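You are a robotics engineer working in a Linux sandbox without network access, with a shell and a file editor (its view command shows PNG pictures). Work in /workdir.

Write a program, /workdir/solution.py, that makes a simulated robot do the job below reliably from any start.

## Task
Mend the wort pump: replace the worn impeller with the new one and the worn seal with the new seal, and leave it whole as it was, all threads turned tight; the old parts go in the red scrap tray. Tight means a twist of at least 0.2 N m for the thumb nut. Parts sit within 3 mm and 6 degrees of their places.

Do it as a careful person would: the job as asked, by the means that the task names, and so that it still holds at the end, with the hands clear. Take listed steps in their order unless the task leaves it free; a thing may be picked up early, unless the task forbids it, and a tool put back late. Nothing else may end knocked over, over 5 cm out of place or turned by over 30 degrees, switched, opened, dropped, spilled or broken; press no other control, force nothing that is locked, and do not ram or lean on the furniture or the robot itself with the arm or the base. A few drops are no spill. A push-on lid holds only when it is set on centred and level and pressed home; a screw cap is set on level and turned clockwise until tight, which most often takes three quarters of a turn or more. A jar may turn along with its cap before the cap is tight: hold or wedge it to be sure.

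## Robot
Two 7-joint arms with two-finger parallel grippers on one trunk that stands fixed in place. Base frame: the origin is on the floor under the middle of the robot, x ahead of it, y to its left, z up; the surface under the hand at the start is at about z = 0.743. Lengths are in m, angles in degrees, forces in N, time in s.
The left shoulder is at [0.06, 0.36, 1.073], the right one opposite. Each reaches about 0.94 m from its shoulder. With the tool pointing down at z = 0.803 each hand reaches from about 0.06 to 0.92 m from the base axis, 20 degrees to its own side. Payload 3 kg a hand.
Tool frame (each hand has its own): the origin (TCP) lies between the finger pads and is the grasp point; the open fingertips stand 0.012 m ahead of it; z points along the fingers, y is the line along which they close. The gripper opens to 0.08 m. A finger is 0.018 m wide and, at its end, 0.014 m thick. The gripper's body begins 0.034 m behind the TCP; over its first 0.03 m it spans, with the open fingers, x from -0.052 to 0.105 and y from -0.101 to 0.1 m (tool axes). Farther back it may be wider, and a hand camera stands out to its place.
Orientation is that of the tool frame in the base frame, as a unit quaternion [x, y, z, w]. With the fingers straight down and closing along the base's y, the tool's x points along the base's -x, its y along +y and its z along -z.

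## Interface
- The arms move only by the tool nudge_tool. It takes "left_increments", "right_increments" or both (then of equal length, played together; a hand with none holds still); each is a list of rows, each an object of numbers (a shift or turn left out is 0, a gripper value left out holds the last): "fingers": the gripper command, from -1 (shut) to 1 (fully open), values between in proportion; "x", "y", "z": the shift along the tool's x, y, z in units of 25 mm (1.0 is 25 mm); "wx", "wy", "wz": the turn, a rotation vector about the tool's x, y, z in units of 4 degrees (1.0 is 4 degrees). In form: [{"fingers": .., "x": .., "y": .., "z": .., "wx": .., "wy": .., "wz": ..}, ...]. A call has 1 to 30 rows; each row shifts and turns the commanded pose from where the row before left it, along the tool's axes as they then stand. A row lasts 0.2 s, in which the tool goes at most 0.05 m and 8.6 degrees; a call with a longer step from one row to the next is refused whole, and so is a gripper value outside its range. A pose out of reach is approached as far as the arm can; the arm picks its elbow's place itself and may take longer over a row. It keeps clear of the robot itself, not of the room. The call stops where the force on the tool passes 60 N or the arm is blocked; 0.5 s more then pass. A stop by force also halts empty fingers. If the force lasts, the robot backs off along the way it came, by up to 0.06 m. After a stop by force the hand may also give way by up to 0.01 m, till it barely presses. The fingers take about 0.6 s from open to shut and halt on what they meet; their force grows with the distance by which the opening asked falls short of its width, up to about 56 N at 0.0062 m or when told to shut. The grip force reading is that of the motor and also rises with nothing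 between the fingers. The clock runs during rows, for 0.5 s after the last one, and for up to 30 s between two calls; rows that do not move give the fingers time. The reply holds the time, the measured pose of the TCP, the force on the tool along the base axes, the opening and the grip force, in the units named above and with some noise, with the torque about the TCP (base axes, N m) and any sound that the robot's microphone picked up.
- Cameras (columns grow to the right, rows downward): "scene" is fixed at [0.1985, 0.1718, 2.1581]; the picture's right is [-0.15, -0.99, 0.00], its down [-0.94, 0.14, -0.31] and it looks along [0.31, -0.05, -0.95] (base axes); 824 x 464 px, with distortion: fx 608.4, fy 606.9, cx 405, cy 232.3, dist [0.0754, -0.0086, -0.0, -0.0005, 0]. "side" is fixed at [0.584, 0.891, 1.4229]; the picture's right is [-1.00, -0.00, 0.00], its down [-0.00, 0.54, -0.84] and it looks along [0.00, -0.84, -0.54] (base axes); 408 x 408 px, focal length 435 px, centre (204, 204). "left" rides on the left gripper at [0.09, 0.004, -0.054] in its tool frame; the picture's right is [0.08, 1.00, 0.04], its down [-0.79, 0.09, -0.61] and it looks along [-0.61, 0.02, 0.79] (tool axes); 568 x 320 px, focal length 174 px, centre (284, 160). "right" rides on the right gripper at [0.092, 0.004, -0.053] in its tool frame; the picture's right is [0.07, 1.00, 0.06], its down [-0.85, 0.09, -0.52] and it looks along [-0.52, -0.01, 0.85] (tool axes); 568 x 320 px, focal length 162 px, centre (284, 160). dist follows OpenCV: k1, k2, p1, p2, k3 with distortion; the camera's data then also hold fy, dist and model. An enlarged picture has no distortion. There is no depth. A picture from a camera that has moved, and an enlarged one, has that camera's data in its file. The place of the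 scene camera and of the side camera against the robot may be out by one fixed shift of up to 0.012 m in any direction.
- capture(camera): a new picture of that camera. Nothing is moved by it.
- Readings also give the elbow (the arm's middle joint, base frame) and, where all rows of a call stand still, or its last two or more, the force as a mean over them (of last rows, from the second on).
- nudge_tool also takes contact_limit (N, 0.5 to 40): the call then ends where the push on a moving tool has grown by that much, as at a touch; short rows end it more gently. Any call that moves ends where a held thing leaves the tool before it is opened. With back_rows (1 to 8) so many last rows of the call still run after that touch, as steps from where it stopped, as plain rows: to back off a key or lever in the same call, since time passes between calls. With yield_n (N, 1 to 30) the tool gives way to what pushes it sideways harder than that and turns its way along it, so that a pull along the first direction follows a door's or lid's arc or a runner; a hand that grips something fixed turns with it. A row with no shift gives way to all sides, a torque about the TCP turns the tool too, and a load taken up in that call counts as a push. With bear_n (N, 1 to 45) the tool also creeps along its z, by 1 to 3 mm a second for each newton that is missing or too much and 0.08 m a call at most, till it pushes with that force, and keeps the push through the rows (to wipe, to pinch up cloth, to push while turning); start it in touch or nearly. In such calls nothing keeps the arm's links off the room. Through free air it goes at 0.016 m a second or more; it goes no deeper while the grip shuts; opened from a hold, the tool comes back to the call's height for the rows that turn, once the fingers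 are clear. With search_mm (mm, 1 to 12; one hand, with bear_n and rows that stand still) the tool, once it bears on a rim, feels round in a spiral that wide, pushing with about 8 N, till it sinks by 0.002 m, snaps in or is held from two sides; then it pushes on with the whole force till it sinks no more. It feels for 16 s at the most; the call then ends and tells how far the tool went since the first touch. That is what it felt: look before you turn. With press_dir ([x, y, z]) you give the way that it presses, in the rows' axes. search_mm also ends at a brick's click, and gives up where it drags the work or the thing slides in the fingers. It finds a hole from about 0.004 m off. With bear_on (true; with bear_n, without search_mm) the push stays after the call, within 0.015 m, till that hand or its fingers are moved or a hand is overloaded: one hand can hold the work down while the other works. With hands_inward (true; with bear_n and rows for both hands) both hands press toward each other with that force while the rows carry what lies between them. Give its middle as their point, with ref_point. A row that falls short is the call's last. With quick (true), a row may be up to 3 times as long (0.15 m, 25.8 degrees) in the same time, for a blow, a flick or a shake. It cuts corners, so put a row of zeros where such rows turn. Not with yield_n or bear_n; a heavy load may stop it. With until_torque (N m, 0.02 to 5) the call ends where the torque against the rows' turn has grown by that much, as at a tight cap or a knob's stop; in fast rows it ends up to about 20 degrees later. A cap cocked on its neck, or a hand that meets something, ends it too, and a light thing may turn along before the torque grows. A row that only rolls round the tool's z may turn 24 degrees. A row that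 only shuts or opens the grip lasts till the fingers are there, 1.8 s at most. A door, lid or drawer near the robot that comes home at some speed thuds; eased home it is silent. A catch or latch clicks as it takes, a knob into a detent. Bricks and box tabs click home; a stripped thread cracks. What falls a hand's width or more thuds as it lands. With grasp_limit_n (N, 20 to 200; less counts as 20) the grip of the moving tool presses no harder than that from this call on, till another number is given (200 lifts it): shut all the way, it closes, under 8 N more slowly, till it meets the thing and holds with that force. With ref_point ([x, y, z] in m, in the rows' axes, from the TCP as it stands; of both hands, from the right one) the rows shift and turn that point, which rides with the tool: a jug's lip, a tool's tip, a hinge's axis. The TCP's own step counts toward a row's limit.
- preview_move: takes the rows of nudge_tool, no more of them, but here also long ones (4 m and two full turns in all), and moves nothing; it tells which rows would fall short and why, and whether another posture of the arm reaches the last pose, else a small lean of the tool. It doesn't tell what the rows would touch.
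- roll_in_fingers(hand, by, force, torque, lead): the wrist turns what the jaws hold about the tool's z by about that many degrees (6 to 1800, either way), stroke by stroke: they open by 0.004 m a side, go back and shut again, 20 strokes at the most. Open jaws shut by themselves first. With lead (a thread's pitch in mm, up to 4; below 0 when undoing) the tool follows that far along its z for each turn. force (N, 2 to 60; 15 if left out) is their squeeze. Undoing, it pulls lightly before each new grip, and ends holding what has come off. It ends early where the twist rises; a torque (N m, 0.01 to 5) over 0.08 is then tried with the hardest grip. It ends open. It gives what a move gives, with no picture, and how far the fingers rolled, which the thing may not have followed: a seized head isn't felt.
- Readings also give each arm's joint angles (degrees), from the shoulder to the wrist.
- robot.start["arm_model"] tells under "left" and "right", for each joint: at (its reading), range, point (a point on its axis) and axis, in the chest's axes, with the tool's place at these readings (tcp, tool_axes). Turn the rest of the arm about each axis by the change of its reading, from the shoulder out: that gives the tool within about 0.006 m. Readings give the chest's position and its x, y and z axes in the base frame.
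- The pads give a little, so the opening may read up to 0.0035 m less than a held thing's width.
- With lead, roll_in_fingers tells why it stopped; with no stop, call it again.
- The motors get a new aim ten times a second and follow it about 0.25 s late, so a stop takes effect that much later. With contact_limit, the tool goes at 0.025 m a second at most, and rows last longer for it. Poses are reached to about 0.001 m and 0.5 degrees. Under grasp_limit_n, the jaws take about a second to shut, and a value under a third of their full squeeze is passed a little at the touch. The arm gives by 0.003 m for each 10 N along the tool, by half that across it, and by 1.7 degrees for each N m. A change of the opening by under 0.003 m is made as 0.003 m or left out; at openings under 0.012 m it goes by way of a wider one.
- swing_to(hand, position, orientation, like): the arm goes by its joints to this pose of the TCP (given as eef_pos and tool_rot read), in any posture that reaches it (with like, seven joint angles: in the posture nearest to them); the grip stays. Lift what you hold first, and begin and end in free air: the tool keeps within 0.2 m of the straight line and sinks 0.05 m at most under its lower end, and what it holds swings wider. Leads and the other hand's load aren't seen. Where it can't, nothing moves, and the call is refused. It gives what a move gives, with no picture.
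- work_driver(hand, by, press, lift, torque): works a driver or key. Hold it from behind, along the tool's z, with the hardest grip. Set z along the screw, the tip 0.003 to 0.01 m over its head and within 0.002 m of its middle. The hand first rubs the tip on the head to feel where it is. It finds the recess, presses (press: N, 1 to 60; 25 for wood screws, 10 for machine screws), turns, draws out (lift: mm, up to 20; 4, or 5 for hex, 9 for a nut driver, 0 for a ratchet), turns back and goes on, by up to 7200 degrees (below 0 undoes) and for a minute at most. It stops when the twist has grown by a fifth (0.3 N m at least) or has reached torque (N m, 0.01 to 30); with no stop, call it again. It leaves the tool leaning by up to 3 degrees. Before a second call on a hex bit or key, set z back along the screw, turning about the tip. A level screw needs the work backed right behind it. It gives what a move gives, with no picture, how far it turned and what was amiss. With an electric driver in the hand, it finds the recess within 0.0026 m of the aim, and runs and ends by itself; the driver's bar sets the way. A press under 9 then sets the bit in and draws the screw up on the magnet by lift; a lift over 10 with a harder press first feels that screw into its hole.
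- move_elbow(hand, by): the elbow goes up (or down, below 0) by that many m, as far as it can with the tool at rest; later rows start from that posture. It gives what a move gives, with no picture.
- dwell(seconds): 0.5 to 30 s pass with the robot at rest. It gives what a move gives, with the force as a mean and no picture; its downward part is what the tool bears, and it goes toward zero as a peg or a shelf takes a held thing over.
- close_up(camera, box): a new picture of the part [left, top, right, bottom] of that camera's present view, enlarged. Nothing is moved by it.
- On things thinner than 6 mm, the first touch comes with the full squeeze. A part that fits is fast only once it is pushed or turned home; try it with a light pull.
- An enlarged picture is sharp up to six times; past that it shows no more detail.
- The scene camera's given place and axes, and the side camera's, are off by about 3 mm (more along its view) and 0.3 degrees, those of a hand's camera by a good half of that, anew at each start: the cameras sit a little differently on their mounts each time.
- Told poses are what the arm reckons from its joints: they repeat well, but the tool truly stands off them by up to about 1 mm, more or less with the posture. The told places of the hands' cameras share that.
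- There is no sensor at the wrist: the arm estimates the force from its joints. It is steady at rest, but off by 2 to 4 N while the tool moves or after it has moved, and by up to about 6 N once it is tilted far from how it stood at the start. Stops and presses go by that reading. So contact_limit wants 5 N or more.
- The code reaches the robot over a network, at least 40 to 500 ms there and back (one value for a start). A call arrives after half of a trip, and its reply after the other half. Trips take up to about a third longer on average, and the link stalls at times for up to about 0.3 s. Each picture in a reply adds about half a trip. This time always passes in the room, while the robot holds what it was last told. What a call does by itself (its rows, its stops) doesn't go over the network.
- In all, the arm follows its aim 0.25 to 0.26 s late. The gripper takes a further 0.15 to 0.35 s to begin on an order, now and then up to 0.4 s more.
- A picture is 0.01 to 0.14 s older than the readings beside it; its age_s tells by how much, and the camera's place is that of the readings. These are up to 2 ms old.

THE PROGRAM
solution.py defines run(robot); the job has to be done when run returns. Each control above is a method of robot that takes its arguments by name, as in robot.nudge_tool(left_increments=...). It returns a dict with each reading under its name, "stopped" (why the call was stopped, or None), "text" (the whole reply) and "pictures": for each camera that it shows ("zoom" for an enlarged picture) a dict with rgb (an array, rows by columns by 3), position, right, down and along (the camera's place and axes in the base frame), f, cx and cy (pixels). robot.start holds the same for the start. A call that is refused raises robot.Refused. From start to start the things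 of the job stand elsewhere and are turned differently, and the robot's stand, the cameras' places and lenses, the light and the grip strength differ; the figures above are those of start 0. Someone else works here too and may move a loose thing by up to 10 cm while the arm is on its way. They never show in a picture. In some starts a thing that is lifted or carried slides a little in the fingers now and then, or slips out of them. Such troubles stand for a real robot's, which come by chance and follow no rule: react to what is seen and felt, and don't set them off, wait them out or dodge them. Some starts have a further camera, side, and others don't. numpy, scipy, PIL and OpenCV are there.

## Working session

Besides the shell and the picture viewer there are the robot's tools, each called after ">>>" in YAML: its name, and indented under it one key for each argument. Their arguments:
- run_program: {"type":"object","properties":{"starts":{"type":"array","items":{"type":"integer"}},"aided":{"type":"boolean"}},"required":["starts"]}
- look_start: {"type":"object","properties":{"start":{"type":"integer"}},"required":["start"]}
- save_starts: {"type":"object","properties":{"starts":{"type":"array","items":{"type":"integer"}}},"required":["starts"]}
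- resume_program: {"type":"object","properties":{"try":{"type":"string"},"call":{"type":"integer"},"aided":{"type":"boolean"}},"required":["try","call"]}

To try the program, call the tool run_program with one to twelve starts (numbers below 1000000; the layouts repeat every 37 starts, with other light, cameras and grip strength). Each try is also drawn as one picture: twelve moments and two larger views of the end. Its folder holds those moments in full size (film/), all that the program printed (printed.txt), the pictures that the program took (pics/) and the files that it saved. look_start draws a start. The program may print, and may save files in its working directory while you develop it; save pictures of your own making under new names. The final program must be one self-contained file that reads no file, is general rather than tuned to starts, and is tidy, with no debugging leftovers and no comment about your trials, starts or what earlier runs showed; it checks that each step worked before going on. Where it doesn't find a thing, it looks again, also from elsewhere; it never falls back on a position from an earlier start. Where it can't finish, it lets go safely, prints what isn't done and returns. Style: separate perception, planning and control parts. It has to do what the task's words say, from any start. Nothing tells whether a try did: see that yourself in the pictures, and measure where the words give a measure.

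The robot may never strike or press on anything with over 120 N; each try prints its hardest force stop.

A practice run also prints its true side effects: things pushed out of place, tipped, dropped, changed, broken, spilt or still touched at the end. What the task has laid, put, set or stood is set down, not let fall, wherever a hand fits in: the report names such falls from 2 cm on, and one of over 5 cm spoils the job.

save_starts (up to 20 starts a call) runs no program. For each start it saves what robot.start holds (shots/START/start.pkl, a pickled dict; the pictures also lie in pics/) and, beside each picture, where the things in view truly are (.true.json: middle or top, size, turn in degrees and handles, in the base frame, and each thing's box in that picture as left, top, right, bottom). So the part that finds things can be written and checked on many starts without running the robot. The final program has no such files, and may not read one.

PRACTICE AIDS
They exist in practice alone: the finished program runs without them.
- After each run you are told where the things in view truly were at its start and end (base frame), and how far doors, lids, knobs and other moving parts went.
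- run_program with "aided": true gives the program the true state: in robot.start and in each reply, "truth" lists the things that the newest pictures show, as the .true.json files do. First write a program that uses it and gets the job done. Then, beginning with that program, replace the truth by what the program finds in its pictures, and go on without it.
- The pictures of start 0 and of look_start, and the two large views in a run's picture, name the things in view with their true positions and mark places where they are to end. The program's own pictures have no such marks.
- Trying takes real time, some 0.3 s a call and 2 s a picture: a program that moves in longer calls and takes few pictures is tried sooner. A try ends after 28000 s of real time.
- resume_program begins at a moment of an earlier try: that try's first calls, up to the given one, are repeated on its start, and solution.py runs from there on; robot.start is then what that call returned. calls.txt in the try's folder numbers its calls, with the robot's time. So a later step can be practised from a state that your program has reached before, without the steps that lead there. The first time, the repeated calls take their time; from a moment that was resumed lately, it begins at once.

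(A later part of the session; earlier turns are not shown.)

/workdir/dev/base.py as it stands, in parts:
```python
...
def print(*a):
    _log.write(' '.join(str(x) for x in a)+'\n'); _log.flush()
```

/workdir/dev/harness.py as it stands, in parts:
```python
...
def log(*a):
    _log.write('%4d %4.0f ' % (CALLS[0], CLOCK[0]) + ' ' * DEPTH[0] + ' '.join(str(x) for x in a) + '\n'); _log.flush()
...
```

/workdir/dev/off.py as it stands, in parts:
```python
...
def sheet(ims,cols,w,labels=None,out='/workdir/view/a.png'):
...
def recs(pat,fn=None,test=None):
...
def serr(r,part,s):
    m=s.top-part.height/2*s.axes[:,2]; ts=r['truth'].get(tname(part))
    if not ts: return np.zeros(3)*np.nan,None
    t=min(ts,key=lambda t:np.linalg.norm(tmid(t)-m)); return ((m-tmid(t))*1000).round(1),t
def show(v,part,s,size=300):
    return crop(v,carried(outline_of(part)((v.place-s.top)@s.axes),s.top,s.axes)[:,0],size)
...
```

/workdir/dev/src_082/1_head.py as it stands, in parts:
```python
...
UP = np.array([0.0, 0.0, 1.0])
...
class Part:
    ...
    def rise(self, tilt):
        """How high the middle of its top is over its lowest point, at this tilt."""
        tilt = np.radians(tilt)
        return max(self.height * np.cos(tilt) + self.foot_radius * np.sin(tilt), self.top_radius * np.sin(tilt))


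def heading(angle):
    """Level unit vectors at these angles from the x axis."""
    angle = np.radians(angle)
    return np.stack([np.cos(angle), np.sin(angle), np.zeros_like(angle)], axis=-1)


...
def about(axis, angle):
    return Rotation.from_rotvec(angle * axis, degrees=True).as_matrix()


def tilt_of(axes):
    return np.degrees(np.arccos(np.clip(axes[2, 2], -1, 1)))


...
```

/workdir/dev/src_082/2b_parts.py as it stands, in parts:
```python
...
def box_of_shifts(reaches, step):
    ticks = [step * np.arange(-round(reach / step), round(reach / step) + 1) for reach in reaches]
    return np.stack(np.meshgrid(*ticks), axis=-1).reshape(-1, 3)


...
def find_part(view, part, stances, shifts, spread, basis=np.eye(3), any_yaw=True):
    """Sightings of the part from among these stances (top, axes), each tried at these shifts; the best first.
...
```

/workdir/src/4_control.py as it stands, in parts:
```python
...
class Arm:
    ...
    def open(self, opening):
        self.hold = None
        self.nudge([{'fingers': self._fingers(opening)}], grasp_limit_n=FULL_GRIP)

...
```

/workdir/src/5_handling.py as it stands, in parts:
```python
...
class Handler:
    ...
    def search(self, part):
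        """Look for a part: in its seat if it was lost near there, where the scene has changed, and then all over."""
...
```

```bash
cd /workdir && cat src/2a_view.py; cat dev/mk.sh dev/harness.py dev/ed.py dev/s.sh dev/x22.py
```

```text
# ======================================================================================================
# Perception
# ======================================================================================================

# Weights on log red, green and blue: in these tones the wanted things stand out dark.
GREY, RED, REDDER, NOT_BLUE, NOT_BROWN = np.array([(0.35, 0.45, 0.2), (0.7, 0.3, 0), (1.3, -0.3, 0), (1, 0, -1), (-1.6, 0, 1.8)])
# Brightness and, stressed, the two colour differences: for edges that may show in any of them.
ANY_TONE = np.array([GREY, [1.5, -1.5, 0], [0.6, 0.6, -1.2]]).T


class View:
    """A picture with its camera's geometry. hand is the TCP, tool axes and opening of the hand that took it."""

    def __init__(self, picture, error=0.0, hand=None):
        self.rgb = np.asarray(picture['rgb'], np.float32)
        self.place = np.asarray(picture['position']) + error
        self.axes = np.array([picture['right'], picture['down'], picture['along']])
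        self.focal = np.array([picture['f'], picture.get('fy', picture['f'])])
        self.centre = np.array([picture['cx'], picture['cy']]) - 0.5
        self.dist = np.array(picture.get('dist', np.zeros(5)), float)
        self.hand = hand

    def depth(self, points):
        return (points - self.place) @ self.axes[2]

    def pixel_size(self, point):
        return max(self.depth(point), 0.02) / self.focal[0]

    def pixels(self, points):
        local = (points - self.place) @ self.axes.T
        flat = local[..., :2] / np.maximum(local[..., 2:], 1e-3)
        if self.dist.any():
            k1, k2, p1, p2, k3 = self.dist
            r2 = np.minimum((flat * flat).sum(axis=-1, keepdims=True), 1.5)
            flat = flat * (1 + k1 * r2 + k2 * r2 ** 2 + k3 * r2 ** 3 + 2 * flat @ [[p2], [p1]]) + r2 * [p2, p1]
        return flat * self.focal + self.centre

    def at_height(self, point, z):
        """Where the line of sight through the point has this height."""
        return self.place + (point - self.place) * (z - self.place[2]) / (point[2] - self.place[2])

    @cached_property
    def tones(self):
        """Log colours: their differences do not depend on the light."""
        return np.log(cv2.GaussianBlur(self.rgb, (0, 0), 0.9) + 12)

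    @cached_property
    def slopes(self):
        smooth, level = (cv2.GaussianBlur(self.rgb, (0, 0), blur) for blur in (0.9, 4))
        return [np.gradient(smooth, axis=axis) / (level + 20) for axis in (1, 0)]

    @cached_property
    def clear(self):
        """1 where the picture is not covered by the hand's own fingers or palm."""
        mask = np.ones(self.rgb.shape[:2], np.float32)
        if self.hand:
            pos, axes, opening = self.hand
            blocks = [[(x, y, -0.034) for x in (-0.2, 0.022) for y in (-0.11, 0.11)]]
            for outline in (((0, 0.012), (0.015, 0.012), (0, -0.007), (0.016, -0.007)),
                            ((0.002, -0.007), (0.016, -0.007), (0.012, -0.034), (0.033, -0.034))):
                blocks += [[(x, sign * (opening / 2 + y), z) for x in (-0.01, 0.01) for y, z in outline]
                           for sign in (-1, 1)]
            for block in blocks:
                corners = self.pixels(pos + np.array(block) @ axes.T)
                cv2.fillConvexPoly(mask, cv2.convexHull(np.round(corners).astype(np.int32)), 0)
        return cv2.erode(mask, np.ones((5, 5), np.uint8), borderValue=0)

    def shows(self, points):
        return sample(self.clear, self.pixels(points)) > 0.5


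def sample(image, pixels):
    """The image's values at these pixel coordinates."""
    grid = np.atleast_2d(pixels).astype(np.float32)
    values = cv2.remap(image, grid.reshape(-1, *grid.shape[-2:]), None, cv2.INTER_LINEAR, borderMode=cv2.BORDER_REPLICATE)
    return values.reshape(pixels.shape[:-1] + image.shape[2:])


def level_grid(middle, reach, step):
    """Points on a level square, or with two reaches an oblong, round the middle."""
    x, y = (np.arange(-half, half + step / 2, step) for half in np.broadcast_to(reach, 2))
    return middle + np.stack(np.broadcast_arrays(x[:, None], y, 0.0), axis=-1)


# ---- Edges. Each has a point, a direction along the edge and one toward its lighter side (zero if not known).

def arc(radius, z, lighter=0, start=0, span=360, middle=0.0):
    """A level arc; lighter is 1 if the outside is the lighter, -1 if the inside is."""
    count = int(max(np.radians(span) * radius / 0.0015, span / 15, 1))
    angles = start + span * (np.arange(count) + 0.5) / count
    return np.stack([middle + radius * heading(angles) + z * UP, heading(angles + 90), lighter * heading(angles)], axis=1)


def straight(a, b, lighter=(0, 0, 0), step=0.0015):
    a, b = np.array(a, float), np.array(b, float)
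    count = int(max(np.linalg.norm(b - a) / step, 1))
    points = a + (b - a) * ((np.arange(count) + 0.5) / count)[:, None]
    return np.stack(np.broadcast_arrays(points, unit(b - a), np.array(lighter, float)), axis=1)


def cylinder(radius, top, bottom, eye, lighter=0):
    """The outline of an upright cylinder as seen from the eye."""
    toward, half = bearing(eye), np.degrees(np.arccos(min(radius / np.hypot(*eye[:2]), 0.99)))
    near, far = (toward - half, 2 * half), (toward + half, 360 - 2 * half)
    sides = [straight(radius * out + top * UP, radius * out + bottom * UP, lighter * out)
             for out in heading(toward + np.array([-half, half]))]
    return np.vstack([arc(radius, top, lighter, *(far if eye[2] > top else near)),
                      arc(radius, bottom, lighter, *(near if eye[2] > bottom else far))] + sides)


def unhidden(edges, eye, radius, heights):
    """The edges that are not behind level discs of this radius at these heights."""
    for z in heights:
        share = (z - edges[:, 0, 2]) / (eye[2] - edges[:, 0, 2])
        crossing = edges[:, 0] + share[:, None] * (eye - edges[:, 0])
        edges = edges[(share < 1e-6) | (share > 1) | (apart(crossing, (0, 0)) > radius + 0.001)]
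    return edges


def carried(edges, pos, axes):
    """Edges given in a frame, in the base frame."""
    return edges @ axes.T + np.array([pos, np.zeros(3), np.zeros(3)])


def contrast(view, outline, tone, pos, axes, shifts):
    """How well an outline, roughly placed, shows at each of these shifts; 1 at best."""
    edges = carried(outline((view.place - pos) @ axes), pos, axes)
    edges = edges[::max(len(edges) // max(40, 20000 // len(shifts)), 1)]
    across = unit(np.cross(edges[:, 1], edges[:, 0] - view.place)) * max(0.0011, view.pixel_size(pos))
    side = np.sign((across * edges[:, 2]).sum(axis=1))
    one, other = (view.pixels(edges[:, 0] + sign * across + shifts[:, None]) for sign in (1, -1))
    step = sample(view.tones, one) - sample(view.tones, other)
    step = np.where(side, side * (step @ tone), np.linalg.norm(step @ ANY_TONE, axis=-1) - 0.1)
    return (np.tanh(step / 0.2) * sample(view.clear, one)).mean(axis=1)


def match_edges(view, edges, tone, reach):
    """The best edge in the picture within reach (pixels) of each: its pixel, normal, weight and distance."""
    pixel = view.pixels(edges[:, 0])
    along, lighter = (view.pixels(edges[:, 0] + 1e-4 * edges[:, i]) - pixel for i in (1, 2))
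    normal = unit(along[:, ::-1] * [1, -1] + 1e-12)
    side = np.sign((lighter * normal).sum(axis=1))[:, None]
    offsets = np.arange(-reach - 0.5, reach + 0.6, 0.25)
    probes = pixel[:, None] + offsets[:, None] * normal[:, None]
    slope = sum(sample(view.slopes[i], probes) * normal[:, i, None, None] for i in (0, 1))
    strength = np.where(side, side * (slope @ tone), np.linalg.norm(slope @ ANY_TONE, axis=-1))
    peaks = (strength[:, 1:-1] >= strength[:, 2:]) & (strength[:, 1:-1] > strength[:, :-2])
    merit = peaks * strength[:, 1:-1] * (1 - 0.5 * (offsets[1:-1] / reach) ** 2)
    distance = offsets[1:-1][merit.argmax(axis=1)]
    weight = np.clip((merit.max(axis=1) - 0.008) / 0.025, 0, 1) * view.shows(edges[:, 0])
    return pixel + distance[:, None] * normal, normal, weight, np.abs(distance)


def fit_frame(views, outline, tone, pos, axes, spread, reach, basis=np.eye(3)):
    """Move a frame so that its edges lie on those in the pictures.

    outline(eye) gives the edges seen from that place, both in the frame. spread is how far the frame may be off:
    three shifts and three turns, along the basis. Returns the frame and the share of its edges that was found.
    """
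    spread = np.concatenate([spread[:3], np.radians(spread[3:])])
    change = np.zeros(6)

    def frame(change):
        shift, turn = (change * spread).reshape(2, 3) @ basis.T
        return pos + shift, Rotation.from_rotvec(turn).as_matrix() @ axes

    def matches(reach):
        here, turned = frame(change)
        for view in views:
            edges = outline((view.place - here) @ turned)
            reach_px = max(reach / view.pixel_size(here), 2)
            yield (view, edges[:, 0], reach_px) + match_edges(view, carried(edges, here, turned), tone, reach_px)

    def misfit(change, found):
        here, turned = frame(change)
        errors = [0.3 * change]
        for view, points, reach_px, pixel, normal, weight, _ in found:
            off = ((view.pixels(here + points @ turned.T) - pixel) * normal).sum(axis=1) / (0.3 * reach_px)
            errors.append(np.sign(off) * np.sqrt(weight * np.log1p(off * off)))
        return np.concatenate(errors)

    for step_reach in np.geomspace(reach, 0.0006, 5):
        change = least_squares(misfit, change, args=(list(matches(step_reach)),), method='lm', xtol=1e-4).x
    here, turned = frame(change)
    found = seen = 0
    for view, points, _, _, _, weight, distance in matches(0.002):
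        found += (weight * (distance < max(0.0005 / view.pixel_size(here), 1.3))).sum()
        seen += max(view.shows(here + points @ turned.T).sum(), 0.7 * len(points))
    return here, turned, found / seen


cd /workdir; cat src/*.py dev/harness.py > solution.py; [ -n "$1" ] && printf '%s\n' "$1" >> solution.py; python3 -m py_compile solution.py; python3 -m pyflakes solution.py 2>/dev/null | head

# ---- development only
import pickle, traceback, time, copy, os, sys
np.set_printoptions(suppress=True, precision=4, linewidth=200)
_log = open('log.txt', 'w'); TRUTH = {}; FRESH = set(); CALLS = [0]; CLOCK = [0]; REP = [None]; DEPTH = [0]; AGE = {}
def log(*a):
    _log.write('%4d %4.0f ' % (CALLS[0], CLOCK[0]) + ' ' * DEPTH[0] + ' '.join(str(x) for x in a) + '\n'); _log.flush()
mm = lambda v: (np.asarray(v, float) * 1000).round(1)
def tname(part): return 'thumb nut' if part.kind == NUT else 'pump cover' if part.kind == COVER else part.name
def tmid(t):
    c = np.array(t.get('centre', t.get('top')))
    if t['name'] == 'pump cover' and t['tilt'] < 10: c = c - 0.0063 * heading(t['yaw'])
    return c
def true_of(part):
    ts = TRUTH.get(tname(part))
    if not ts or part.top is None: return None
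    return min(ts, key=lambda t: np.linalg.norm(tmid(t) - part.middle))
def vs(part):
    t = true_of(part)
    if part.top is None: return part.name + ' nowhere'
    s = f'{part.name} {part.middle.round(3)} tilt {part.tilt:.0f}'
    if t is None: return s
    dy = wrap(part.yaw - t['yaw'] - 23, 60) if part.kind == IMPELLER else wrap(part.yaw - t['yaw']) if part.kind == COVER else 0
    return s + f'/{t["tilt"]} ERR {mm(part.middle - tmid(t))}' + (f' dy {dy:.1f}' if dy else '') + ('' if tname(part) in FRESH else ' (stale)')
T0 = time.time(); CAP = [1600, 45]
INHAND = {}; SUP = ['']
def note(rep):
    tr = rep.get('truth')
    if not tr: return
    if isinstance(tr, dict): tr = tr.get('things', [])
    new = {}
    for t in tr: new.setdefault(t['name'], []).append(t)
    arms = list(REP[0].hands.arms.values()) if REP[0] else []
    for n, ts in new.items():
        if n in TRUTH and len(ts) <= len(TRUTH[n]):
            for t in ts:
                o = min(TRUTH[n], key=lambda o: np.linalg.norm(tmid(o) - tmid(t)))
                if np.linalg.norm(tmid(o) - tmid(t)) > 0.006 and all(np.linalg.norm(a.pos - tmid(t)) > 0.05 for a in arms): log('!MOVED', n, tmid(o), '->', tmid(t), o['yaw'], t['yaw'], t.get('tilt'))
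    TRUTH.update(new); FRESH.clear(); FRESH.update(new)
    for a in arms:
        if a.hold and tname(a.hold.part) in FRESH:
            t = min(TRUTH[tname(a.hold.part)], key=lambda t: np.linalg.norm(tmid(t) - a.pos)); loc = (tmid(t) - a.pos) @ a.axes
            if np.linalg.norm(loc) < 0.06:
                if a.side in INHAND and (np.linalg.norm(loc - INHAND[a.side][0]) > 0.0022 or abs(t['tilt'] - INHAND[a.side][1]) > 2): log('!SLID', t['name'], mm(INHAND[a.side][0]), mm(loc), 'tilt', INHAND[a.side][1], t['tilt']); del INHAND[a.side]
                INHAND.setdefault(a.side, (loc, t['tilt']))
        elif not a.hold: INHAND.pop(a.side, None)
def nut_yaw(p):
    ts = [t for t in TRUTH.get('thumb nut', []) if np.linalg.norm(tmid(t) - p) < 0.04]
    return 'ny=%.0f ' % ts[0]['yaw'] if ts else ''
_call = Link.call; _raw = open('raw.txt', 'w')
def call(self, name, **k):
    if CALLS[0] - (RESUME[1] if RESUME else 0) > CAP[0] or time.time() - T0 > 60 * CAP[1]: log('TROUBLE cap reached'); raise Missing('cap reached')
    CALLS[0] += 1
    try: rep = _call(self, name, **k)
    except Refusal as e: CALLS[0] -= 1; log('REFUSED', str(e)[:120], str(k)[:100]); raise
    CLOCK[0] = self.readings['clock']; note(rep)
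    side = 'left' if 'left_increments' in k else 'right'; r = self.readings
    if name == 'nudge_tool':
        rows = k[side + '_increments']
        _raw.write(f"{CALLS[0]} {side[0]} n={len(rows)} dz={sum(q.get('z', 0) for q in rows) * 25:.1f} wz={sum(q.get('wz', 0) for q in rows) * 4:.0f} f={rows[0].get('fingers', '')!s:.5} {[v for n, v in k.items() if 'incr' not in n]} p={r[side + '_eef_pos']} F={r[side + '_ft_force']} T={r[side + '_torque'][2]} w={r[side + '_width']} q={np.round(r[side + '_joint angles'])[[0, 1, 2, 6]].astype(int)} {nut_yaw(r[side + '_eef_pos'])}{(rep['stopped'] or '')[29:90]}\n"); _raw.flush()
    for l in rep.get('text', '').split('\n'):
        if 'out of reach' in l or 'passed its limit' in l or 'sound' in l.lower() or 'heard' in l.lower() or 'search_mm' in k and ('felt' in l or 'search' in l): log('TEXT', l[:250])
    return rep
Link.call = call
_cview = Camera._view
def cview(self, picture):
    v = _cview(self, picture); v.call = CALLS[0]; v.cam = self.name; return v
Camera._view = cview
def plain(x):
    if isinstance(x, View):
        d = {k: v for k, v in x.__dict__.items() if k in ('place', 'axes', 'focal', 'centre', 'dist', 'hand', 'call', 'cam')}; d['shape'] = x.rgb.shape; return ('@View', d)
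    if isinstance(x, tuple) and hasattr(x, '_fields'): return ('@' + type(x).__name__, [plain(v) for v in x])
    if isinstance(x, (Part, Pump, Bench, Hold, Reach)): return ('@' + type(x).__name__, plain(x.__dict__))
    if isinstance(x, dict): return {k: plain(v) for k, v in x.items()}
    if isinstance(x, (list, tuple)): return type(x)(plain(v) for v in x)
    return x
def record(fn):
    f = globals()[fn]
    def g(*a, **k):
        args = plain(a + tuple(k.values())); t0 = time.process_time(); out = f(*a, **k)
        with open('rec.pkl', 'ab') as h: pickle.dump(dict(fn=fn, args=args, out=plain(out), truth=copy.deepcopy(TRUTH), fresh=set(FRESH), call=CALLS[0]), h)
        if isinstance(out, list) and out and isinstance(out[0], Sighting): SUP[:] = ['sup %.2f' % out[0].support]
        return out
    globals()[fn] = g
for fn in [n for n in list(globals()) if n.startswith('find_') and n != 'find_part'] + ['measure_pump', 'map_table']: record(fn)
STALL = [0]; _press = Arm.press
def press(self, *a):
    out = _press(self, *a); STALL[0] = self.pos[2]; return out
Arm.press = press
def trace(cls, name):
    f = getattr(cls, name)
    def g(self, *a, **k):
        part = next((x for x in a if isinstance(x, Part)), None) or next((x.hold.part for x in a if isinstance(x, Arm) and x.hold), None)
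        arm = next((x for x in a if isinstance(x, Arm)), None); before = part and part.top; DEPTH[0] += 1
        try: out = f(self, *a, **k)
        finally: DEPTH[0] -= 1
        arm = out if isinstance(out, Arm) else arm
        log(name, out if isinstance(out, (bool, np.bool_)) else round(out, 4) if isinstance(out, float) else mm(out) if isinstance(out, np.ndarray) else '', f'{arm.side[0]} y{arm.aim.yaw:.0f} l{arm.aim.lean:.0f} w{arm.width * 1000:.1f}' if arm else '', vs(part) if part else '', 'mv %s' % mm(part.top - before) if name in ('accept', 'gauge') and before is not None else '', 'z %.1f' % (1000 * (STALL[0] - a[0].pos[2])) if name == 'press_home' else '', SUP[0] if name == 'gauge' else sys._getframe(1).f_code.co_name + ' %.2f' % max([s.support for s in a[1]] + [0]) if name == 'accept' else '')
        return out
    setattr(cls, name, g)
for n in ('accept', 'gauge', 'grasp', 'check_tray', 'feel_height'):
    if hasattr(Handler, n): trace(Handler, n)
for n in ('enter', 'wind_down', 'lift_seal', 'shove_seal', 'feel_gaps', 'level_seal', 'centre_seal', 'press_home'):
    if hasattr(Repair, n): trace(Repair, n)
class Pk(pickle.Pickler):
    def persistent_id(self, o):
        if isinstance(o, Link): return 'link'
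        if isinstance(o, type) and globals().get(o.__name__) is o: return 'g:' + o.__name__
        if isinstance(o, Kind): return 'g:' + next(n for n in ('NUT', 'COVER', 'IMPELLER', 'SEAL') if globals()[n] == o)
        if isinstance(o, np.ndarray) and o.ndim > 1 and o.size > 100000: return 'z:' + repr(o.shape)
def save_state(rep):
    with open('state_%d.pkl' % CALLS[0], 'wb') as h: Pk(h).dump(rep.__dict__)
def load_state(path, link):
    class Un(pickle.Unpickler):
        def persistent_load(self, i): return link if i == 'link' else globals()[i[2:]] if i[0] == 'g' else np.zeros(eval(i[2:]), np.float32)
    return Un(open(path, 'rb')).load()
_attempt = attempt
def attempt(action, *a):
    def g(*a):
        try: action(*a)
        except Trouble as t: log('TROUBLE', t); raise
        except Exception: log('CRASH', traceback.format_exc()); raise
    return _attempt(g, *a)
_steps = Repair.steps; RESUME = None; UNTIL = None; HOOK = {}
_init = Repair.__init__
def init(self, robot):
    if not RESUME: return _init(self, robot)
    self.__dict__.update(load_state('/workdir/runs/%s/state_%d.pkl' % RESUME[:2], Link(robot))); CALLS[0] = RESUME[1]
    import glob
    for p in self.parts.values(): p.__dict__.update(zip(Kind._fields, p.scale * np.array(p.kind)))
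    ov = getattr(self.hands, 'overview', None); run = '/workdir/runs/' + RESUME[0]
    if ov is None:
        with open(run + '/rec.pkl', 'rb') as h:
            rs = [pickle.load(h) for _ in range(6)]
        ov = View.__new__(View); ov.__dict__.update([r for r in rs if r['fn'] == 'map_table'][-1]['args'][0][0][1])
    if not hasattr(ov, 'file'):
        cs = [int(l.split()[0]) for l in open(run + '/calls.txt') if 'capture' in l or 'close_up' in l]
        fs = sorted([f for f in glob.glob(run + '/pics/*.png') if '/000_' not in f.split('pics')[1]], key=lambda f: int(os.path.basename(f).split('_')[0]))
        ov.file = dict(zip(cs[::-1], fs[::-1]))[ov.call]
    ov.rgb = cv2.imread(ov.file)[:, :, ::-1].astype(np.float32); self.hands.overview = ov
Repair.__init__ = init
def steps(self):
    REP[0] = self; link = self.hands.scene.link; note(link.robot.start)
    def wrap_step(title, f):
        def g(*a):
            DEPTH[0] = 0; log('=====', title); save_state(self)
            if title in HOOK: HOOK[title](self)
            f(*a)
            if title.startswith('survey') and TRUTH:
                log('pump', self.pump.foot, round(self.pump.scale, 4), round(self.pump.outlet, 1), 'table err', mm(self.pump.foot[2] - TRUTH['new impeller'][0]['foot_top_z'][0]), 'fitter', self.fitter.side, 'clutter', len(self.bench.clutter))
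                for p in self.bench.parts: log('  ', vs(p))
        return g
    out = [(t, wrap_step(t, f), *a) for t, f, *a in _steps(self)]; titles = [s[0] for s in out]
    return out[titles.index(RESUME[2]) if RESUME else 0:titles.index(UNTIL) + 1 if UNTIL else None]
Repair.steps = steps
def sub(f,a,b):
    f='/workdir/'+f; s=open(f).read(); assert s.count(a)==1,(f,a,s.count(a)); open(f,'w').write(s.replace(a,b))
def between(f,a,b,new):
    f='/workdir/'+f; s=open(f).read(); assert s.count(a)==1,(f,a,s.count(a)); i=s.index(a); j=s.index(b,i+1) if b else len(s); open(f,'w').write(s[:i]+new+s[j:])
H,V,P,L,C,J,K='src/1_head.py','src/2a_view.py','src/2b_parts.py','src/3_plan.py','src/4_control.py','src/5_handling.py','src/6_job.py'
# s.sh RUNPREFIX : summary
for r in /workdir/runs/$1*; do echo "## $(basename $r) $(tail -1 $r/log.txt | cut -c1-50)"; grep -E "TROUBLE|CRASH|Error|TEXT|REFUSED|feel_gaps|False|!MOVED" $r/log.txt | grep -v "False.*search\|heard: thud\|MOVED worn seal\|MOVED new seal" | sed 's/  */ /g; s/\[ /[/g; s/ \]/]/g; s/ mv \[0. 0. 0.\]//; s/^ *\([0-9]*\) [0-9]* /\1 /' | cut -c1-${W:-110} | head -${N:-12}; done
CAP[:]=[1500,25]; UNTIL='fit the new seal'
def again(self):
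    del HOOK['fit the new seal']
    for i in range(5):
        log('-- again', i)
        if attempt(self.fit_impeller): attempt(self.hands.recover)
HOOK['fit the new seal']=again
```

```bash
cd /workdir && ls runs | tail -6; N=20 sh dev/s.sh 083; cat dev/r.sh dev/l.sh
```

```text
082_start82
082_start83
083_start70
083_start73
083_start74
083_start78
## 083_start70  976 1688 TROUBLE the new impeller was not found
238 !MOVED pump cover [0.6907 0.0822 0.966] -> [0.4152 0.2803 0.771] -78.0 -92.0 1
238 TROUBLE the cover slipped out of the fingers
437 !MOVED new impeller [0.485 0.123 0.758] -> [0.645 0.134 0.767] -131.0 -69.0 171
437 TROUBLE the new impeller slipped out of the fingers
438 !MOVED new impeller [0.645 0.134 0.767] -> [0.642 0.163 0.762] -69.0 -96.0 171
468 accept False new impeller [0.641 0.166 0.759] tilt 180/171 ERR [-1.3 3.1 -3.4] dy -19.0 confirm 0.00
491 accept False new impeller [0.696 0.076 0.872] tilt 75/171 ERR [53.8 -86.9 110.5] dy -6.5 confirm 0.00
498 TEXT stopped in row 4 (left hand): the force on the tool passed its limit at 71 N (the readings are from a
498 TROUBLE the left hand was stopped on its way: stopped in row 4 (left hand): the force on the tool passed i
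503 accept False new impeller [0.697 0.079 0.872] tilt 75/171 ERR [54.7 -84.1 110.5] dy -6.7 confirm 0.00
508 grasp False l y-199 l12 w59.6 new impeller [0.697 0.079 0.872] tilt 75/171 ERR [54.7 -84.1 110.5] dy -6.7 
510 accept False new impeller [0.697 0.079 0.872] tilt 75/171 ERR [54.7 -84.1 110.5] dy -6.7 confirm 0.00
515 grasp False l y-19 l0 w60.0 new impeller [0.697 0.079 0.872] tilt 75/171 ERR [54.7 -84.1 110.5] dy -6.7 
530 accept False new impeller [0.691 0.081 0.875] tilt 0/171 ERR [48.6 -81.6 112.6] dy 16.9 look_on_pump 0.00
542 accept False new impeller [0.691 0.081 0.875] tilt 0/171 ERR [48.6 -81.6 112.6] dy 16.9 look_on_pump 0.00
563 accept False new impeller [0.684 0.08 0.873] tilt 77/171 ERR [41.7 -82.8 111.3] dy 9.9 confirm 0.00
567 grasp False l y-151 l0 w60.0 new impeller [0.684 0.08 0.873] tilt 77/171 ERR [41.7 -82.8 111.3] dy 9.9 
579 accept False new impeller [0.691 0.081 0.875] tilt 0/171 ERR [48.6 -81.6 112.6] dy 16.9 look_on_pump 0.00
591 accept False new impeller [0.691 0.081 0.875] tilt 0/171 ERR [48.6 -81.6 112.6] dy 16.9 look_on_pump 0.00
636 TROUBLE the new impeller could not be gripped
## 083_start73  690 1366 accept True  new seal [0.691 0.019 0.873
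439 !MOVED new impeller [0.724 0.304 0.761] -> [0.706 0.281 0.763] -109.0 -37.0 86
439 TROUBLE the new impeller slipped out of the fingers
440 !MOVED new impeller [0.706 0.281 0.763] -> [0.708 0.287 0.76] -37.0 -54.0 77
644 press_home False z 7.3 
## 083_start74  782 1227 TROUBLE the new seal was not found
426 TROUBLE the new impeller does not go home
457 TROUBLE the new impeller does not go home
486 TROUBLE the new impeller does not go home
514 TROUBLE the new impeller does not go home
542 TROUBLE the new impeller does not go home
576 accept False new seal [0.68 0.17 0.89] tilt 0/0 ERR [162. -105. 144.5] look_on_pump 0.00
576 TROUBLE the new seal was not seen on the pump
585 accept False new seal [0.68 0.17 0.887] tilt 0/0 ERR [162. -105. 140.6] look_on_pump 0.00
782 TROUBLE the new seal was not found
## 083_start78  804 1634 accept True  new seal [ 0.767 -0.003  0.
317 TROUBLE the cover slipped out of the fingers
541 TROUBLE the new impeller does not go home
# r.sh RUN FROM TO
awk -v a=$2 -v b=$3 '$1>=a && $1<=b' /workdir/runs/$1/raw.txt | sed 's/ q=\[[^]]*\]//; s/ T=[^ ]*//; s/ n=[0-9]*//; s/ f= / /; s/ \[\]//; s/ wz=-\?0 / /; s/the force on the tool //; s/, / /g' | cut -c1-125
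# l.sh RUN FROM TO [grep]
awk -v a=$2 -v b=$3 '$1>=a && $1<=b' /workdir/runs/$1/log.txt | grep -E "${4:-.}" | sed 's/  */ /g; s/\[ /[/g; s/ \]/]/g; s/ mv \[0. 0. 0.\]//; s/^ *\([0-9]*\) [0-9]* /\1 /' | cut -c1-${W:-135}
```

```bash
cd /workdir && sh dev/r.sh 083_start78 528 545; echo; sh dev/r.sh 083_start73 625 648; echo; sh dev/l.sh 083_start74 385 430; sh dev/r.sh 083_start74 412 427
```

```text
528 r dz=10.0 wz=2 p=[0.7692 -0.0029 0.9564] F=[0.1 -1.4 -0.7] w=0.0432 
530 r dz=10.0 p=[0.7683 -0.0032 0.9461] F=[-0.1 -1.2 0.1] w=0.0432 
531 r dz=53.4 [7] p=[0.7684 -0.0034 0.928] F=[1.0 -1.9 -0.9] w=0.0432 ): changed by as much as was asked; the
532 r dz=3.0 p=[0.7685 -0.0034 0.9281] F=[0.4 -1.7 2.0] w=0.0432 
533 r dz=0.0 [30 5 [-0.0016483812895736394 -0.0011308894665438543 0.9999980019620736]] p=[0.7669 -0.0038 0.9226] F=[-1.2 -1.9
534 r dz=9.0 p=[0.7682 -0.0034 0.9228] F=[-3.7 -3.8 13.8] w=0.0432 
535 r dz=9.0 p=[0.7679 -0.0034 0.9228] F=[-2.4 -4.1 24.9] w=0.0432 
536 r dz=9.0 p=[0.7676 -0.003 0.9215] F=[-2.0 -2.8 34.8] w=0.0432 
537 r dz=9.0 p=[0.7678 -0.0028 0.9127] F=[-0.5 -0.6 34.9] w=0.0432 
538 r dz=9.0 p=[0.7682 -0.0028 0.9111] F=[-7.6 -4.1 47.1] w=0.0432 
539 r dz=3.3 p=[0.768 -0.0032 0.9036] F=[-0.6 0.5 36.4] w=0.0432 
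540 r dz=9.0 p=[0.768 -0.0032 0.9026] F=[-13.3 -7.3 53.6] w=0.0432 
541 r dz=-37.3 p=[0.7684 -0.0032 0.9023] F=[-5.7 -4.5 1.2] w=0.043 
542 r dz=-60.0 p=[0.7697 -0.0028 0.9633] F=[0.7 -1.3 -0.5] w=0.043 
543 r dz=127.0 p=[0.4714 -0.0121 0.8367] F=[1.0 -1.8 -0.9] w=0.043 
545 r dz=31.4 p=[0.4698 -0.0097 0.8052] F=[0.5 -0.7 0.0] w=0.043 

625 l dz=-4.0 p=[0.6938 0.0208 0.891] F=[0.5 0.0 1.1] w=0.0577 
626 l dz=0.0 f=0.665 [200] p=[0.6927 0.0208 0.8908] F=[-1.1 0.7 -1.3] w=0.0667 
627 l dz=-60.0 p=[0.6928 0.021 0.9504] F=[-0.2 -0.5 -2.4] w=0.0667 
628 l dz=2.7 f=1.0 p=[0.6917 0.0186 0.9477] F=[-0.9 0.0 -1.3] w=0.0797 
630 l dz=29.9 wz=47 f=0.342 p=[0.6924 0.0189 0.9189] F=[-1.2 -0.8 0.0] w=0.0537 
631 l dz=30.1 [7] p=[0.6926 0.0183 0.893] F=[-0.4 -1.0 -0.4] w=0.0537 : changed by as much as was asked; the 
632 l dz=4.6 p=[0.6925 0.0184 0.8926] F=[-0.1 -1.6 5.1] w=0.0539 
633 l dz=4.2 p=[0.6923 0.0184 0.891] F=[4.1 -2.7 7.6] w=0.0538 
634 l dz=3.0 p=[0.6919 0.0181 0.8886] F=[4.2 -2.4 9.0] w=0.0537 
635 l dz=3.0 p=[0.6919 0.0181 0.8883] F=[1.4 -2.5 14.8] w=0.0537 
636 l dz=-10.2 p=[0.6919 0.0182 0.8885] F=[1.3 -2.9 0.8] w=0.0538 
637 l dz=-30.1 p=[0.6918 0.0186 0.9189] F=[0.0 0.9 -1.6] w=0.0537 
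638 l dz=-10.0 p=[0.6917 0.0188 0.9284] F=[-0.8 0.4 -0.6] w=0.0537 
639 l dz=10.0 wz=-94 f=0.342 p=[0.6922 0.0187 0.9189] F=[0.3 0.5 -1.8] w=0.0537 
640 l dz=30.3 [7] p=[0.6925 0.0187 0.8955] F=[-1.0 -1.4 -0.7] w=0.0536 : changed by as much as was asked; the 
641 l dz=7.1 p=[0.6923 0.0187 0.8951] F=[0.0 -1.0 8.0] w=0.0535 
642 l dz=3.0 p=[0.6923 0.0187 0.895] F=[0.9 -1.9 12.4] w=0.0534 
643 l dz=-9.6 p=[0.6914 0.0192 0.8957] F=[1.6 -1.0 -0.2] w=0.0538 
644 l dz=-23.4 p=[0.6914 0.0194 0.9184] F=[-1.6 -0.1 -0.2] w=0.0537 
645 l dz=-9.7 p=[0.692 0.0187 0.9274] F=[-0.4 0.0 -0.5] w=0.0537 
646 l dz=-0.7 wz=94 f=0.715 p=[0.6918 0.0189 0.929] F=[0.3 0.4 -1.0] w=0.0687 
647 l dz=40.5 [7] p=[0.6915 0.0187 0.8883] F=[-1.8 -0.3 -0.5] w=0.0687 
648 l dz=0.0 f=-1.0 [25] p=[0.6919 0.018 0.8891] F=[1.0 -2.9 0.6] w=0.0509 

386 accept True new impeller [0.68 0.17 0.885] tilt 0/1 ERR [-0.1 0.8 -0.9] dy -0.5 mv [0.1 -0.1 0.] confirm 0.83
390 gauge l y-45 l0 w46.4 new impeller [0.68 0.17 0.885] tilt 0/1 ERR [-0. 0.8 -0.9] dy -0.5 sup 0.66
390 grasp True l y-45 l0 w46.4 new impeller [0.68 0.17 0.885] tilt 0/1 ERR [-0. 0.8 -0.9] dy -0.5 
398 !SLID new impeller [0.2 -0.4 15.3] [-0.4 -0.1 16.1] tilt 0 3
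400 gauge l y-45 l0 w47.1 new impeller [0.515 0.275 0.827] tilt 0/3 ERR [-2.8 1.8 1.] dy -1.5 sup 0.60
407 accept True new impeller [0.517 0.275 0.766] tilt 0/0 ERR [-1. 0.8 0.1] dy -0.4 mv [2.3 -0.2 0.] confirm 0.82
410 accept True new impeller [0.517 0.275 0.766] tilt 0/0 ERR [-1.4 0.6 0.1] dy -0.3 mv [1.9 -0.3 0.] confirm 0.87
414 gauge l y-43 l0 w46.4 new impeller [0.515 0.275 0.766] tilt 0/0 ERR [-3.4 2.9 0.1] dy -0.4 sup 0.67
414 grasp True l y-43 l0 w46.4 new impeller [0.515 0.275 0.766] tilt 0/0 ERR [-3.4 2.9 0.1] dy -0.4 
417 gauge l y-45 l0 w46.4 new impeller [0.681 0.17 0.955] tilt 0/0 ERR [-2.4 2.8 -0.2] dy -0.5 sup 0.63
421 enter l y-45 l0 w46.4 new impeller [0.678 0.172 0.926] tilt 1/1 ERR [-3. 3.2 -0.3] dy -0.5 
423 !SLID new impeller [-4.3 0.2 23.7] [-2.6 -0.9 23.1] tilt 0 4
426 TROUBLE the new impeller does not go home
427 !SLID new impeller [-2.6 -0.9 23.1] [-3.7 0.1 23.4] tilt 4 1
429 gauge l y-45 l0 w46.4 new impeller [0.514 0.276 0.829] tilt 1/1 ERR [-2.5 3. 0.3] dy -1.4 sup 0.68
412 l dz=35.0 [7] p=[0.5149 0.2743 0.7899] F=[1.2 0.4 0.4] w=0.0612 
413 l dz=0.0 f=-1.0 [200] p=[0.5147 0.2748 0.7897] F=[1.8 0.6 1.6] w=0.0464 
415 l dz=-188.9 p=[0.5153 0.2755 0.9786] F=[2.0 -0.2 1.3] w=0.0464 
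416 l dz=-0.0 wz=2 p=[0.6807 0.1698 0.9784] F=[-0.1 1.1 0.5] w=0.0464 
418 l dz=6.6 p=[0.6803 0.1697 0.9722] F=[0.0 0.7 0.0] w=0.0464 
419 l dz=53.2 [7] p=[0.6804 0.1698 0.9555] F=[-0.2 0.0 2.2] w=0.0464 : changed by as much as was asked; the 
420 l dz=3.0 p=[0.6805 0.1698 0.9555] F=[-1.4 0.5 7.5] w=0.0464 
421 l dz=0.0 [30 5 [0.0007698806684963833 0.0018457139143432774 0.9999980003099523]] p=[0.678 0.1726 0.9493] F=[-1.1 -1.0 2.0
422 l dz=9.0 p=[0.6782 0.172 0.9497] F=[-5.8 3.5 18.8] w=0.0464 
423 l dz=9.0 p=[0.6795 0.1704 0.9491] F=[-3.0 3.2 30.4] w=0.0464 
424 l dz=9.0 p=[0.6803 0.1696 0.9458] F=[-0.4 2.0 39.5] w=0.0464 
425 l dz=8.3 p=[0.6801 0.1696 0.9438] F=[-5.0 3.9 55.3] w=0.0464 
426 l dz=-29.8 p=[0.6805 0.1697 0.9438] F=[0.1 1.2 4.0] w=0.0464 
427 l dz=-60.0 p=[0.6815 0.1694 1.0054] F=[0.5 1.0 -1.0] w=0.0464 
```

```bash
cd /workdir && cat > dev/ent.py <<'E'
import glob,re,sys,numpy as np
for r in sorted(sum([glob.glob('runs/%s*'%p) for p in sys.argv[1:]],[])):
    try: raw=open(r+'/raw.txt').read().split('\n'); log=open(r+'/log.txt').read().split('\n')
    except: continue
    R={int(l.split()[0]):l for l in raw if l}
    P=lambda l: np.array(eval(re.search(r'p=(\[[^]]*\])',l).group(1)))*1000
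    out=[]
    for l in log:
        if ' enter ' in l and ('impeller' in l or 'cover' in l) and 'ERR' in l:
            c=int(l.split()[0]); err=np.array([float(x) for x in re.search(r'ERR \[([^]]*)\]',l).group(1).split()])
            if c in R and ', 5, [' in R[c]:
                off=(P(R[c])-P(R[c-1]))[:2]
                out.append('%s off %.1f err %.1f res %.1f'%('I' if 'impeller' in l else 'C',np.linalg.norm(off),np.linalg.norm(err[:2]),np.linalg.norm(off-err[:2])))
    if out: print(r[5:],' | '.join(out))
E
python3 dev/ent.py 073 074 075 082 083
```

```text
073_start33 C off 1.1 err 1.0 res 0.1
073_start36 I off 0.1 err 0.9 res 1.0
073_start54 I off 2.8 err 0.4 res 2.4
073_start61 C off 1.1 err 0.6 res 1.3
074_start42 I off 0.8 err 1.1 res 1.7
074_start49 I off 0.5 err 0.6 res 1.0
075_start58 I off 0.6 err 0.5 res 0.1
082_start70 I off 3.1 err 2.1 res 1.0
082_start74 I off 3.2 err 0.8 res 4.0
082_start76 I off 0.8 err 0.6 res 0.3
082_start78 I off 2.3 err 1.0 res 2.9 | I off 2.9 err 1.1 res 2.5 | I off 2.6 err 0.7 res 3.1
083_start70 I off 2.0 err 0.3 res 2.0
083_start73 I off 0.7 err 0.6 res 0.2 | I off 2.3 err 1.4 res 1.1 | I off 0.8 err 0.4 res 0.8 | I off 3.3 err 1.1 res 3.0 | I off 0.9 err 1.0 res 1.2
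083_start74 I off 0.9 err 1.5 res 2.1 | I off 3.8 err 4.4 res 0.6 | I off 3.9 err 3.6 res 0.4 | I off 4.0 err 3.7 res 1.0 | I off 6.2 err 1.3 res 5.6 | I off 4.4 err 0.8 res 3.9
083_start78 I off 1.8 err 1.4 res 1.7 | I off 4.5 err 2.6 res 2.9 | I off 1.6 err 1.8 res 1.7 | I off 2.6 err 0.9 res 2.0 | I off 3.0 err 1.9 res 2.4 | I off 6.2 err 3.1 res 3.1
```

```bash
cd /workdir && cat dev/off.py; sh dev/l.sh 083_start70 436 500
```

```text
import glob,pickle,sys,os,time,json
import numpy as np, cv2
np.set_printoptions(suppress=True,precision=4,linewidth=200)
exec(''.join(open(f).read() for f in sorted(glob.glob('/workdir/src/*.py'))))
def load(f):
    d=pickle.load(open(f,'rb')); v=View.__new__(View); v.__dict__.update(d['view']); v.rgb=cv2.imdecode(v.rgb,1).astype(np.float32); d['view']=v; d['file']=f
    return v,d
def files(tag,runs='*'): return sorted(glob.glob(f'/workdir/runs/{runs}/v[0-9][0-9][0-9]_{tag}.pkl'))
def true_top(t): return np.array([*t['centre'][:2], t['foot_top_z'][1]])
def true_pump(T):
    nuts=np.array([t['centre'] for t in T['thumb nut']]); cv=T['pump cover'][0]
    table=T['new impeller'][0]['foot_top_z'][0]; k=(cv['foot_top_z'][1]-table)/COVER_Z
    if len(nuts)==3: foot=at((nuts-STUD_CIRCLE*k*heading(cv['yaw']+STUD_ANGLES).mean(0)).mean(0),table)
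    else: foot=at(cv['centre']-0.006*k*heading(cv['yaw']),table)
    return Pump(foot,k,cv['yaw'])
def run_pump(f): return true_pump(pickle.load(open(sorted(glob.glob(os.path.dirname(f)+'/v*_scene.pkl'))[0],'rb'))['truth'])
def name(f): return f.split('/')[-2].replace('_start','s')+'/'+f.split('/')[-1][1:4]
def sheet(ims,cols,w,labels=None,out='/workdir/view/a.png'):
    o=[]
    for i,im in enumerate(ims):
        im=np.clip(im,0,255).astype(np.uint8)
        if im.ndim==2: im=np.dstack([im]*3)
        im=cv2.resize(im[:,:,::-1],(w,int(im.shape[0]*w/im.shape[1])),interpolation=cv2.INTER_AREA if w<im.shape[1] else cv2.INTER_CUBIC)
        if labels: cv2.putText(im,str(labels[i]),(3,12),0,0.4,(0,255,255),1)
        o.append(im)
    rows=[]
    for i in range(0,len(o),cols):
        r=o[i:i+cols]; h=max(x.shape[0] for x in r)
        rows.append(np.hstack([np.pad(x,((0,h-x.shape[0]),(0,0),(0,0))) for x in r]+[np.zeros((h,w,3),np.uint8)]*(cols-len(r))))
    cv2.imwrite(out,np.vstack(rows))
def ortho(v,c,half,step):
    g=np.arange(-half,half+step/2,step); P=c+np.stack(np.meshgrid(g,g,[0.],indexing='ij'),-1)[:,:,0]
    u=v.pixels(P).astype(np.float32); return cv2.remap(v.rgb,u[...,0],u[...,1],cv2.INTER_LINEAR)
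def dots(im,v,P,col=(0,255,0)):
    for u in v.pixels(np.reshape(P,(-1,3))): 
        if 0<=u[0]<im.shape[1]-.5 and 0<=u[1]<im.shape[0]-.5: cv2.circle(im,(int(round(u[0])),int(round(u[1]))),1,col,-1)
    return im
def crop(v,P,size=400,gamma=0.7):
    u=v.pixels(P); m=(u.min(0)+u.max(0))/2; h=min(np.ptp(u,axis=0).max()*0.62,300); s=size/(2*h)
    im=cv2.warpAffine(255*(v.rgb/255)**gamma,np.array([[s,0,size/2-s*m[0]],[0,s,size/2-s*m[1]]]),(size,size),flags=cv2.INTER_CUBIC)
    for q,ok in zip((u-m)*s+size/2,v.shows(P)): cv2.circle(im,(int(round(q[0])),int(round(q[1]))),1,(0,255,0) if ok else (255,0,0),-1)
    return im
import functools
@functools.lru_cache(None)
def picmap(run):
    cs=[int(l.split()[0]) for l in open(run+'/calls.txt') if 'capture' in l or 'close_up' in l]
    fs=sorted([f for f in glob.glob(run+'/pics/*.png') if '/000_' not in f.split('pics')[1]],key=lambda f:int(os.path.basename(f).split('_')[0]))
    return dict(zip(cs[::-1],fs[::-1]))
def unplain(x,run):
    if isinstance(x,tuple) and len(x)==2 and isinstance(x[0],str) and x[0].startswith('@'):
        c=globals()[x[0][1:]]
        if c is View:
            v=View.__new__(View); v.__dict__.update(x[1]); n=v.call
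            fs=[f'{run}/pics/000_{v.cam}.png'] if n==0 else [picmap(run)[n]]
            v.file=fs[0]; v.rgb=cv2.imread(fs[0])[:,:,::-1].astype(np.float32); return v
        if issubclass(c,tuple):
            return min((NUT,COVER,IMPELLER,SEAL),key=lambda k:abs(k.radius-x[1][0])) if c is Kind else c(*[unplain(v,run) for v in x[1]])
        o=c.__new__(c); o.__dict__.update(unplain(x[1],run))
        if c is Part: o.__dict__.update(zip(Kind._fields,o.scale*np.array(o.kind)))
        return o
    if isinstance(x,dict): return {k:unplain(v,run) for k,v in x.items()}
    if isinstance(x,(list,tuple)): return type(x)(unplain(v,run) for v in x)
    return x
def recs(pat,fn=None,test=None):
    for run in sorted(glob.glob(f'/workdir/runs/{pat}')):
        if not os.path.exists(run+'/rec.pkl'): continue
        with open(run+'/rec.pkl','rb') as h:
            while True:
                try: r=pickle.load(h)
                except EOFError: break
                r['run']=run; r['name']=next((a[1]['name'] for a in r['args'] if isinstance(a,tuple) and isinstance(a[0],str) and a[0]=='@Part'),None); r['id']=run.split('/')[-1].replace('_start','s')+'/%d'%r['call']
                if (fn is None or r['fn'] in fn) and (test is None or test(r)):
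                    try: r['args']=unplain(r['args'],run); r['out']=unplain(r['out'],run)
                    except (KeyError,TypeError): continue
                    yield r
def tname(part): return 'thumb nut' if part.kind == NUT else 'pump cover' if part.kind == COVER else part.name
def tmid(t):
    c=np.array(t.get('centre',t.get('top')))
    return c-0.0063*heading(t['yaw']) if t['name']=='pump cover' and t['tilt']<10 else c
def serr(r,part,s):
    m=s.top-part.height/2*s.axes[:,2]; ts=r['truth'].get(tname(part))
    if not ts: return np.zeros(3)*np.nan,None
    t=min(ts,key=lambda t:np.linalg.norm(tmid(t)-m)); return ((m-tmid(t))*1000).round(1),t
def show(v,part,s,size=300):
    return crop(v,carried(outline_of(part)((v.place-s.top)@s.axes),s.top,s.axes)[:,0],size)
def state(run,call=None):
    fs=sorted(glob.glob(f'/workdir/runs/{run}/state_*.pkl'),key=lambda f:int(f.split('_')[-1][:-4])); f=fs[-1] if call is None else f'/workdir/runs/{run}/state_{call}.pkl'
    class Un(pickle.Unpickler):
        def persistent_load(self,i): return None if i=='link' else globals()[i[2:]] if i[0]=='g' else np.zeros(eval(i[2:]),np.float32)
    o=Repair.__new__(Repair); o.__dict__.update(Un(open(f,'rb')).load())
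    for p in o.parts.values(): p.__dict__.update(zip(Kind._fields,p.scale*np.array(p.kind)))
    return o
436 gauge l y-79 l0 w45.2 new impeller [0.484 0.125 0.759] tilt 0/0 ERR [-0.6 2.2 0.6] dy -0.8 sup 0.61
436 grasp True l y-79 l0 w45.2 new impeller [0.484 0.125 0.759] tilt 0/0 ERR [-0.6 2.2 0.6] dy -0.8 
437 !MOVED new impeller [0.485 0.123 0.758] -> [0.645 0.134 0.767] -131.0 -69.0 171
437 TEXT heard: thud
437 TROUBLE the new impeller slipped out of the fingers
438 !MOVED new impeller [0.645 0.134 0.767] -> [0.642 0.163 0.762] -69.0 -96.0 171
453 accept False new impeller [0.484 0.125 0.93] tilt 0/171 ERR [-157.7 -37.9 167.7] dy 24.2 search 0.00
464 accept True new impeller [0.641 0.166 0.759] tilt 180/171 ERR [-1.3 3.1 -3.4] dy -19.0 mv [156.4 40.9 -215.3] search 0.69
464 -- again 1
468 accept False new impeller [0.641 0.166 0.759] tilt 180/171 ERR [-1.3 3.1 -3.4] dy -19.0 confirm 0.00
480 accept False new impeller [0.641 0.166 0.759] tilt 180/171 ERR [-1.3 3.1 -3.4] dy -19.0 search 0.00
483 accept True new impeller [0.655 0.081 0.764] tilt 82/171 ERR [13. -81.9 2.1] dy -25.8 mv [35.1 -78.3 30.7] search 0.76
489 accept True new impeller [0.696 0.076 0.872] tilt 75/171 ERR [53.8 -86.9 110.5] dy -6.5 mv [25.4 -12.3 -18.6] look_on_pump 0.54
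491 accept False new impeller [0.696 0.076 0.872] tilt 75/171 ERR [53.8 -86.9 110.5] dy -6.5 confirm 0.00
496 gauge l y-199 l12 w45.4 new impeller [0.697 0.079 0.872] tilt 75/171 ERR [54.7 -84.1 110.5] dy -6.6 mv [-0. 0. -0.] sup 0.22
496 grasp True l y-199 l12 w45.4 new impeller [0.697 0.079 0.872] tilt 75/171 ERR [54.7 -84.1 110.5] dy -6.6 
498 TEXT stopped in row 4 (left hand): the force on the tool passed its limit at 71 N (the readings are from after the stop); the comma
498 TROUBLE the left hand was stopped on its way: stopped in row 4 (left hand): the force on the tool passed its limit at 71 N (the rea
```

```bash
cd /workdir && cat > dev/t1.py <<'E'
exec(open('/workdir/dev/off.py').read())
ims=[];labs=[]
for r in recs('083_start70',['find_resting'],lambda r:r['call'] in (464,468,483,489)):
    v,part,tilt,place,reach=r['args']
    s=r['out'][0]
    print(r['call'],tilt,reach,round(s.support,2),serr(r,part,s)[0])
    if (tilt==180 and r['call']<470) or (r['call']>470 and s.support>0.5): ims.append(show(v,part,s)); labs.append(r['call'])
    if tilt==180 and r['call']==468:
        for play in (2,3,5):
            tile=0.025
            out=find_part(v,part,[(place+part.rise(180)*UP,about(heading(90.),-180))],box_of_shifts((tile,tile,0),0.0015),(0.003,0.003,0,play,play,3))
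            print('  play',play,round(out[0].support,2),serr(r,part,out[0])[0],tilt_of(out[0].axes))
        ims.append(show(v,part,out[0])); labs.append('play')
sheet(ims,3,300,labs)
E
python3 dev/t1.py
```

```text
464 0 0.04 0.29 [ 30.6 -83.8  -3.4]
464 77.5 0.04 0.58 [ 36.1 -80.1  -2.9]
464 180 0.04 0.43 [ 27.  -85.   -3.4]
468 180 0.025 0.38 [-0.5 -1.6 -3.4]
  play 2 0.33 [ 0.1 -1.8 -3.5] 175.01560920336362
  play 3 0.33 [ 0.1 -1.7 -3.5] 175.04234432941948
  play 5 0.32 [ 0.1 -1.8 -3.5] 175.00795512912342
468 77.5 0.025 0.29 [-5.2  9.  -4.7]
468 0 0.025 0.26 [ 11.  -14.6  -3.4]
483 0 0.08 0.42 [ 26.7 -62.2  -3.4]
483 77.5 0.08 0.76 [ 14.5 -84.9  -3. ]
489 0 0.025 0.19 [ 39.4 -90.3 112.6]
489 77.5 0.025 0.47 [ 42.3 -76.5 110.9]
489 180 0.025 0.29 [ 37.3 -80.1 112.6]
```

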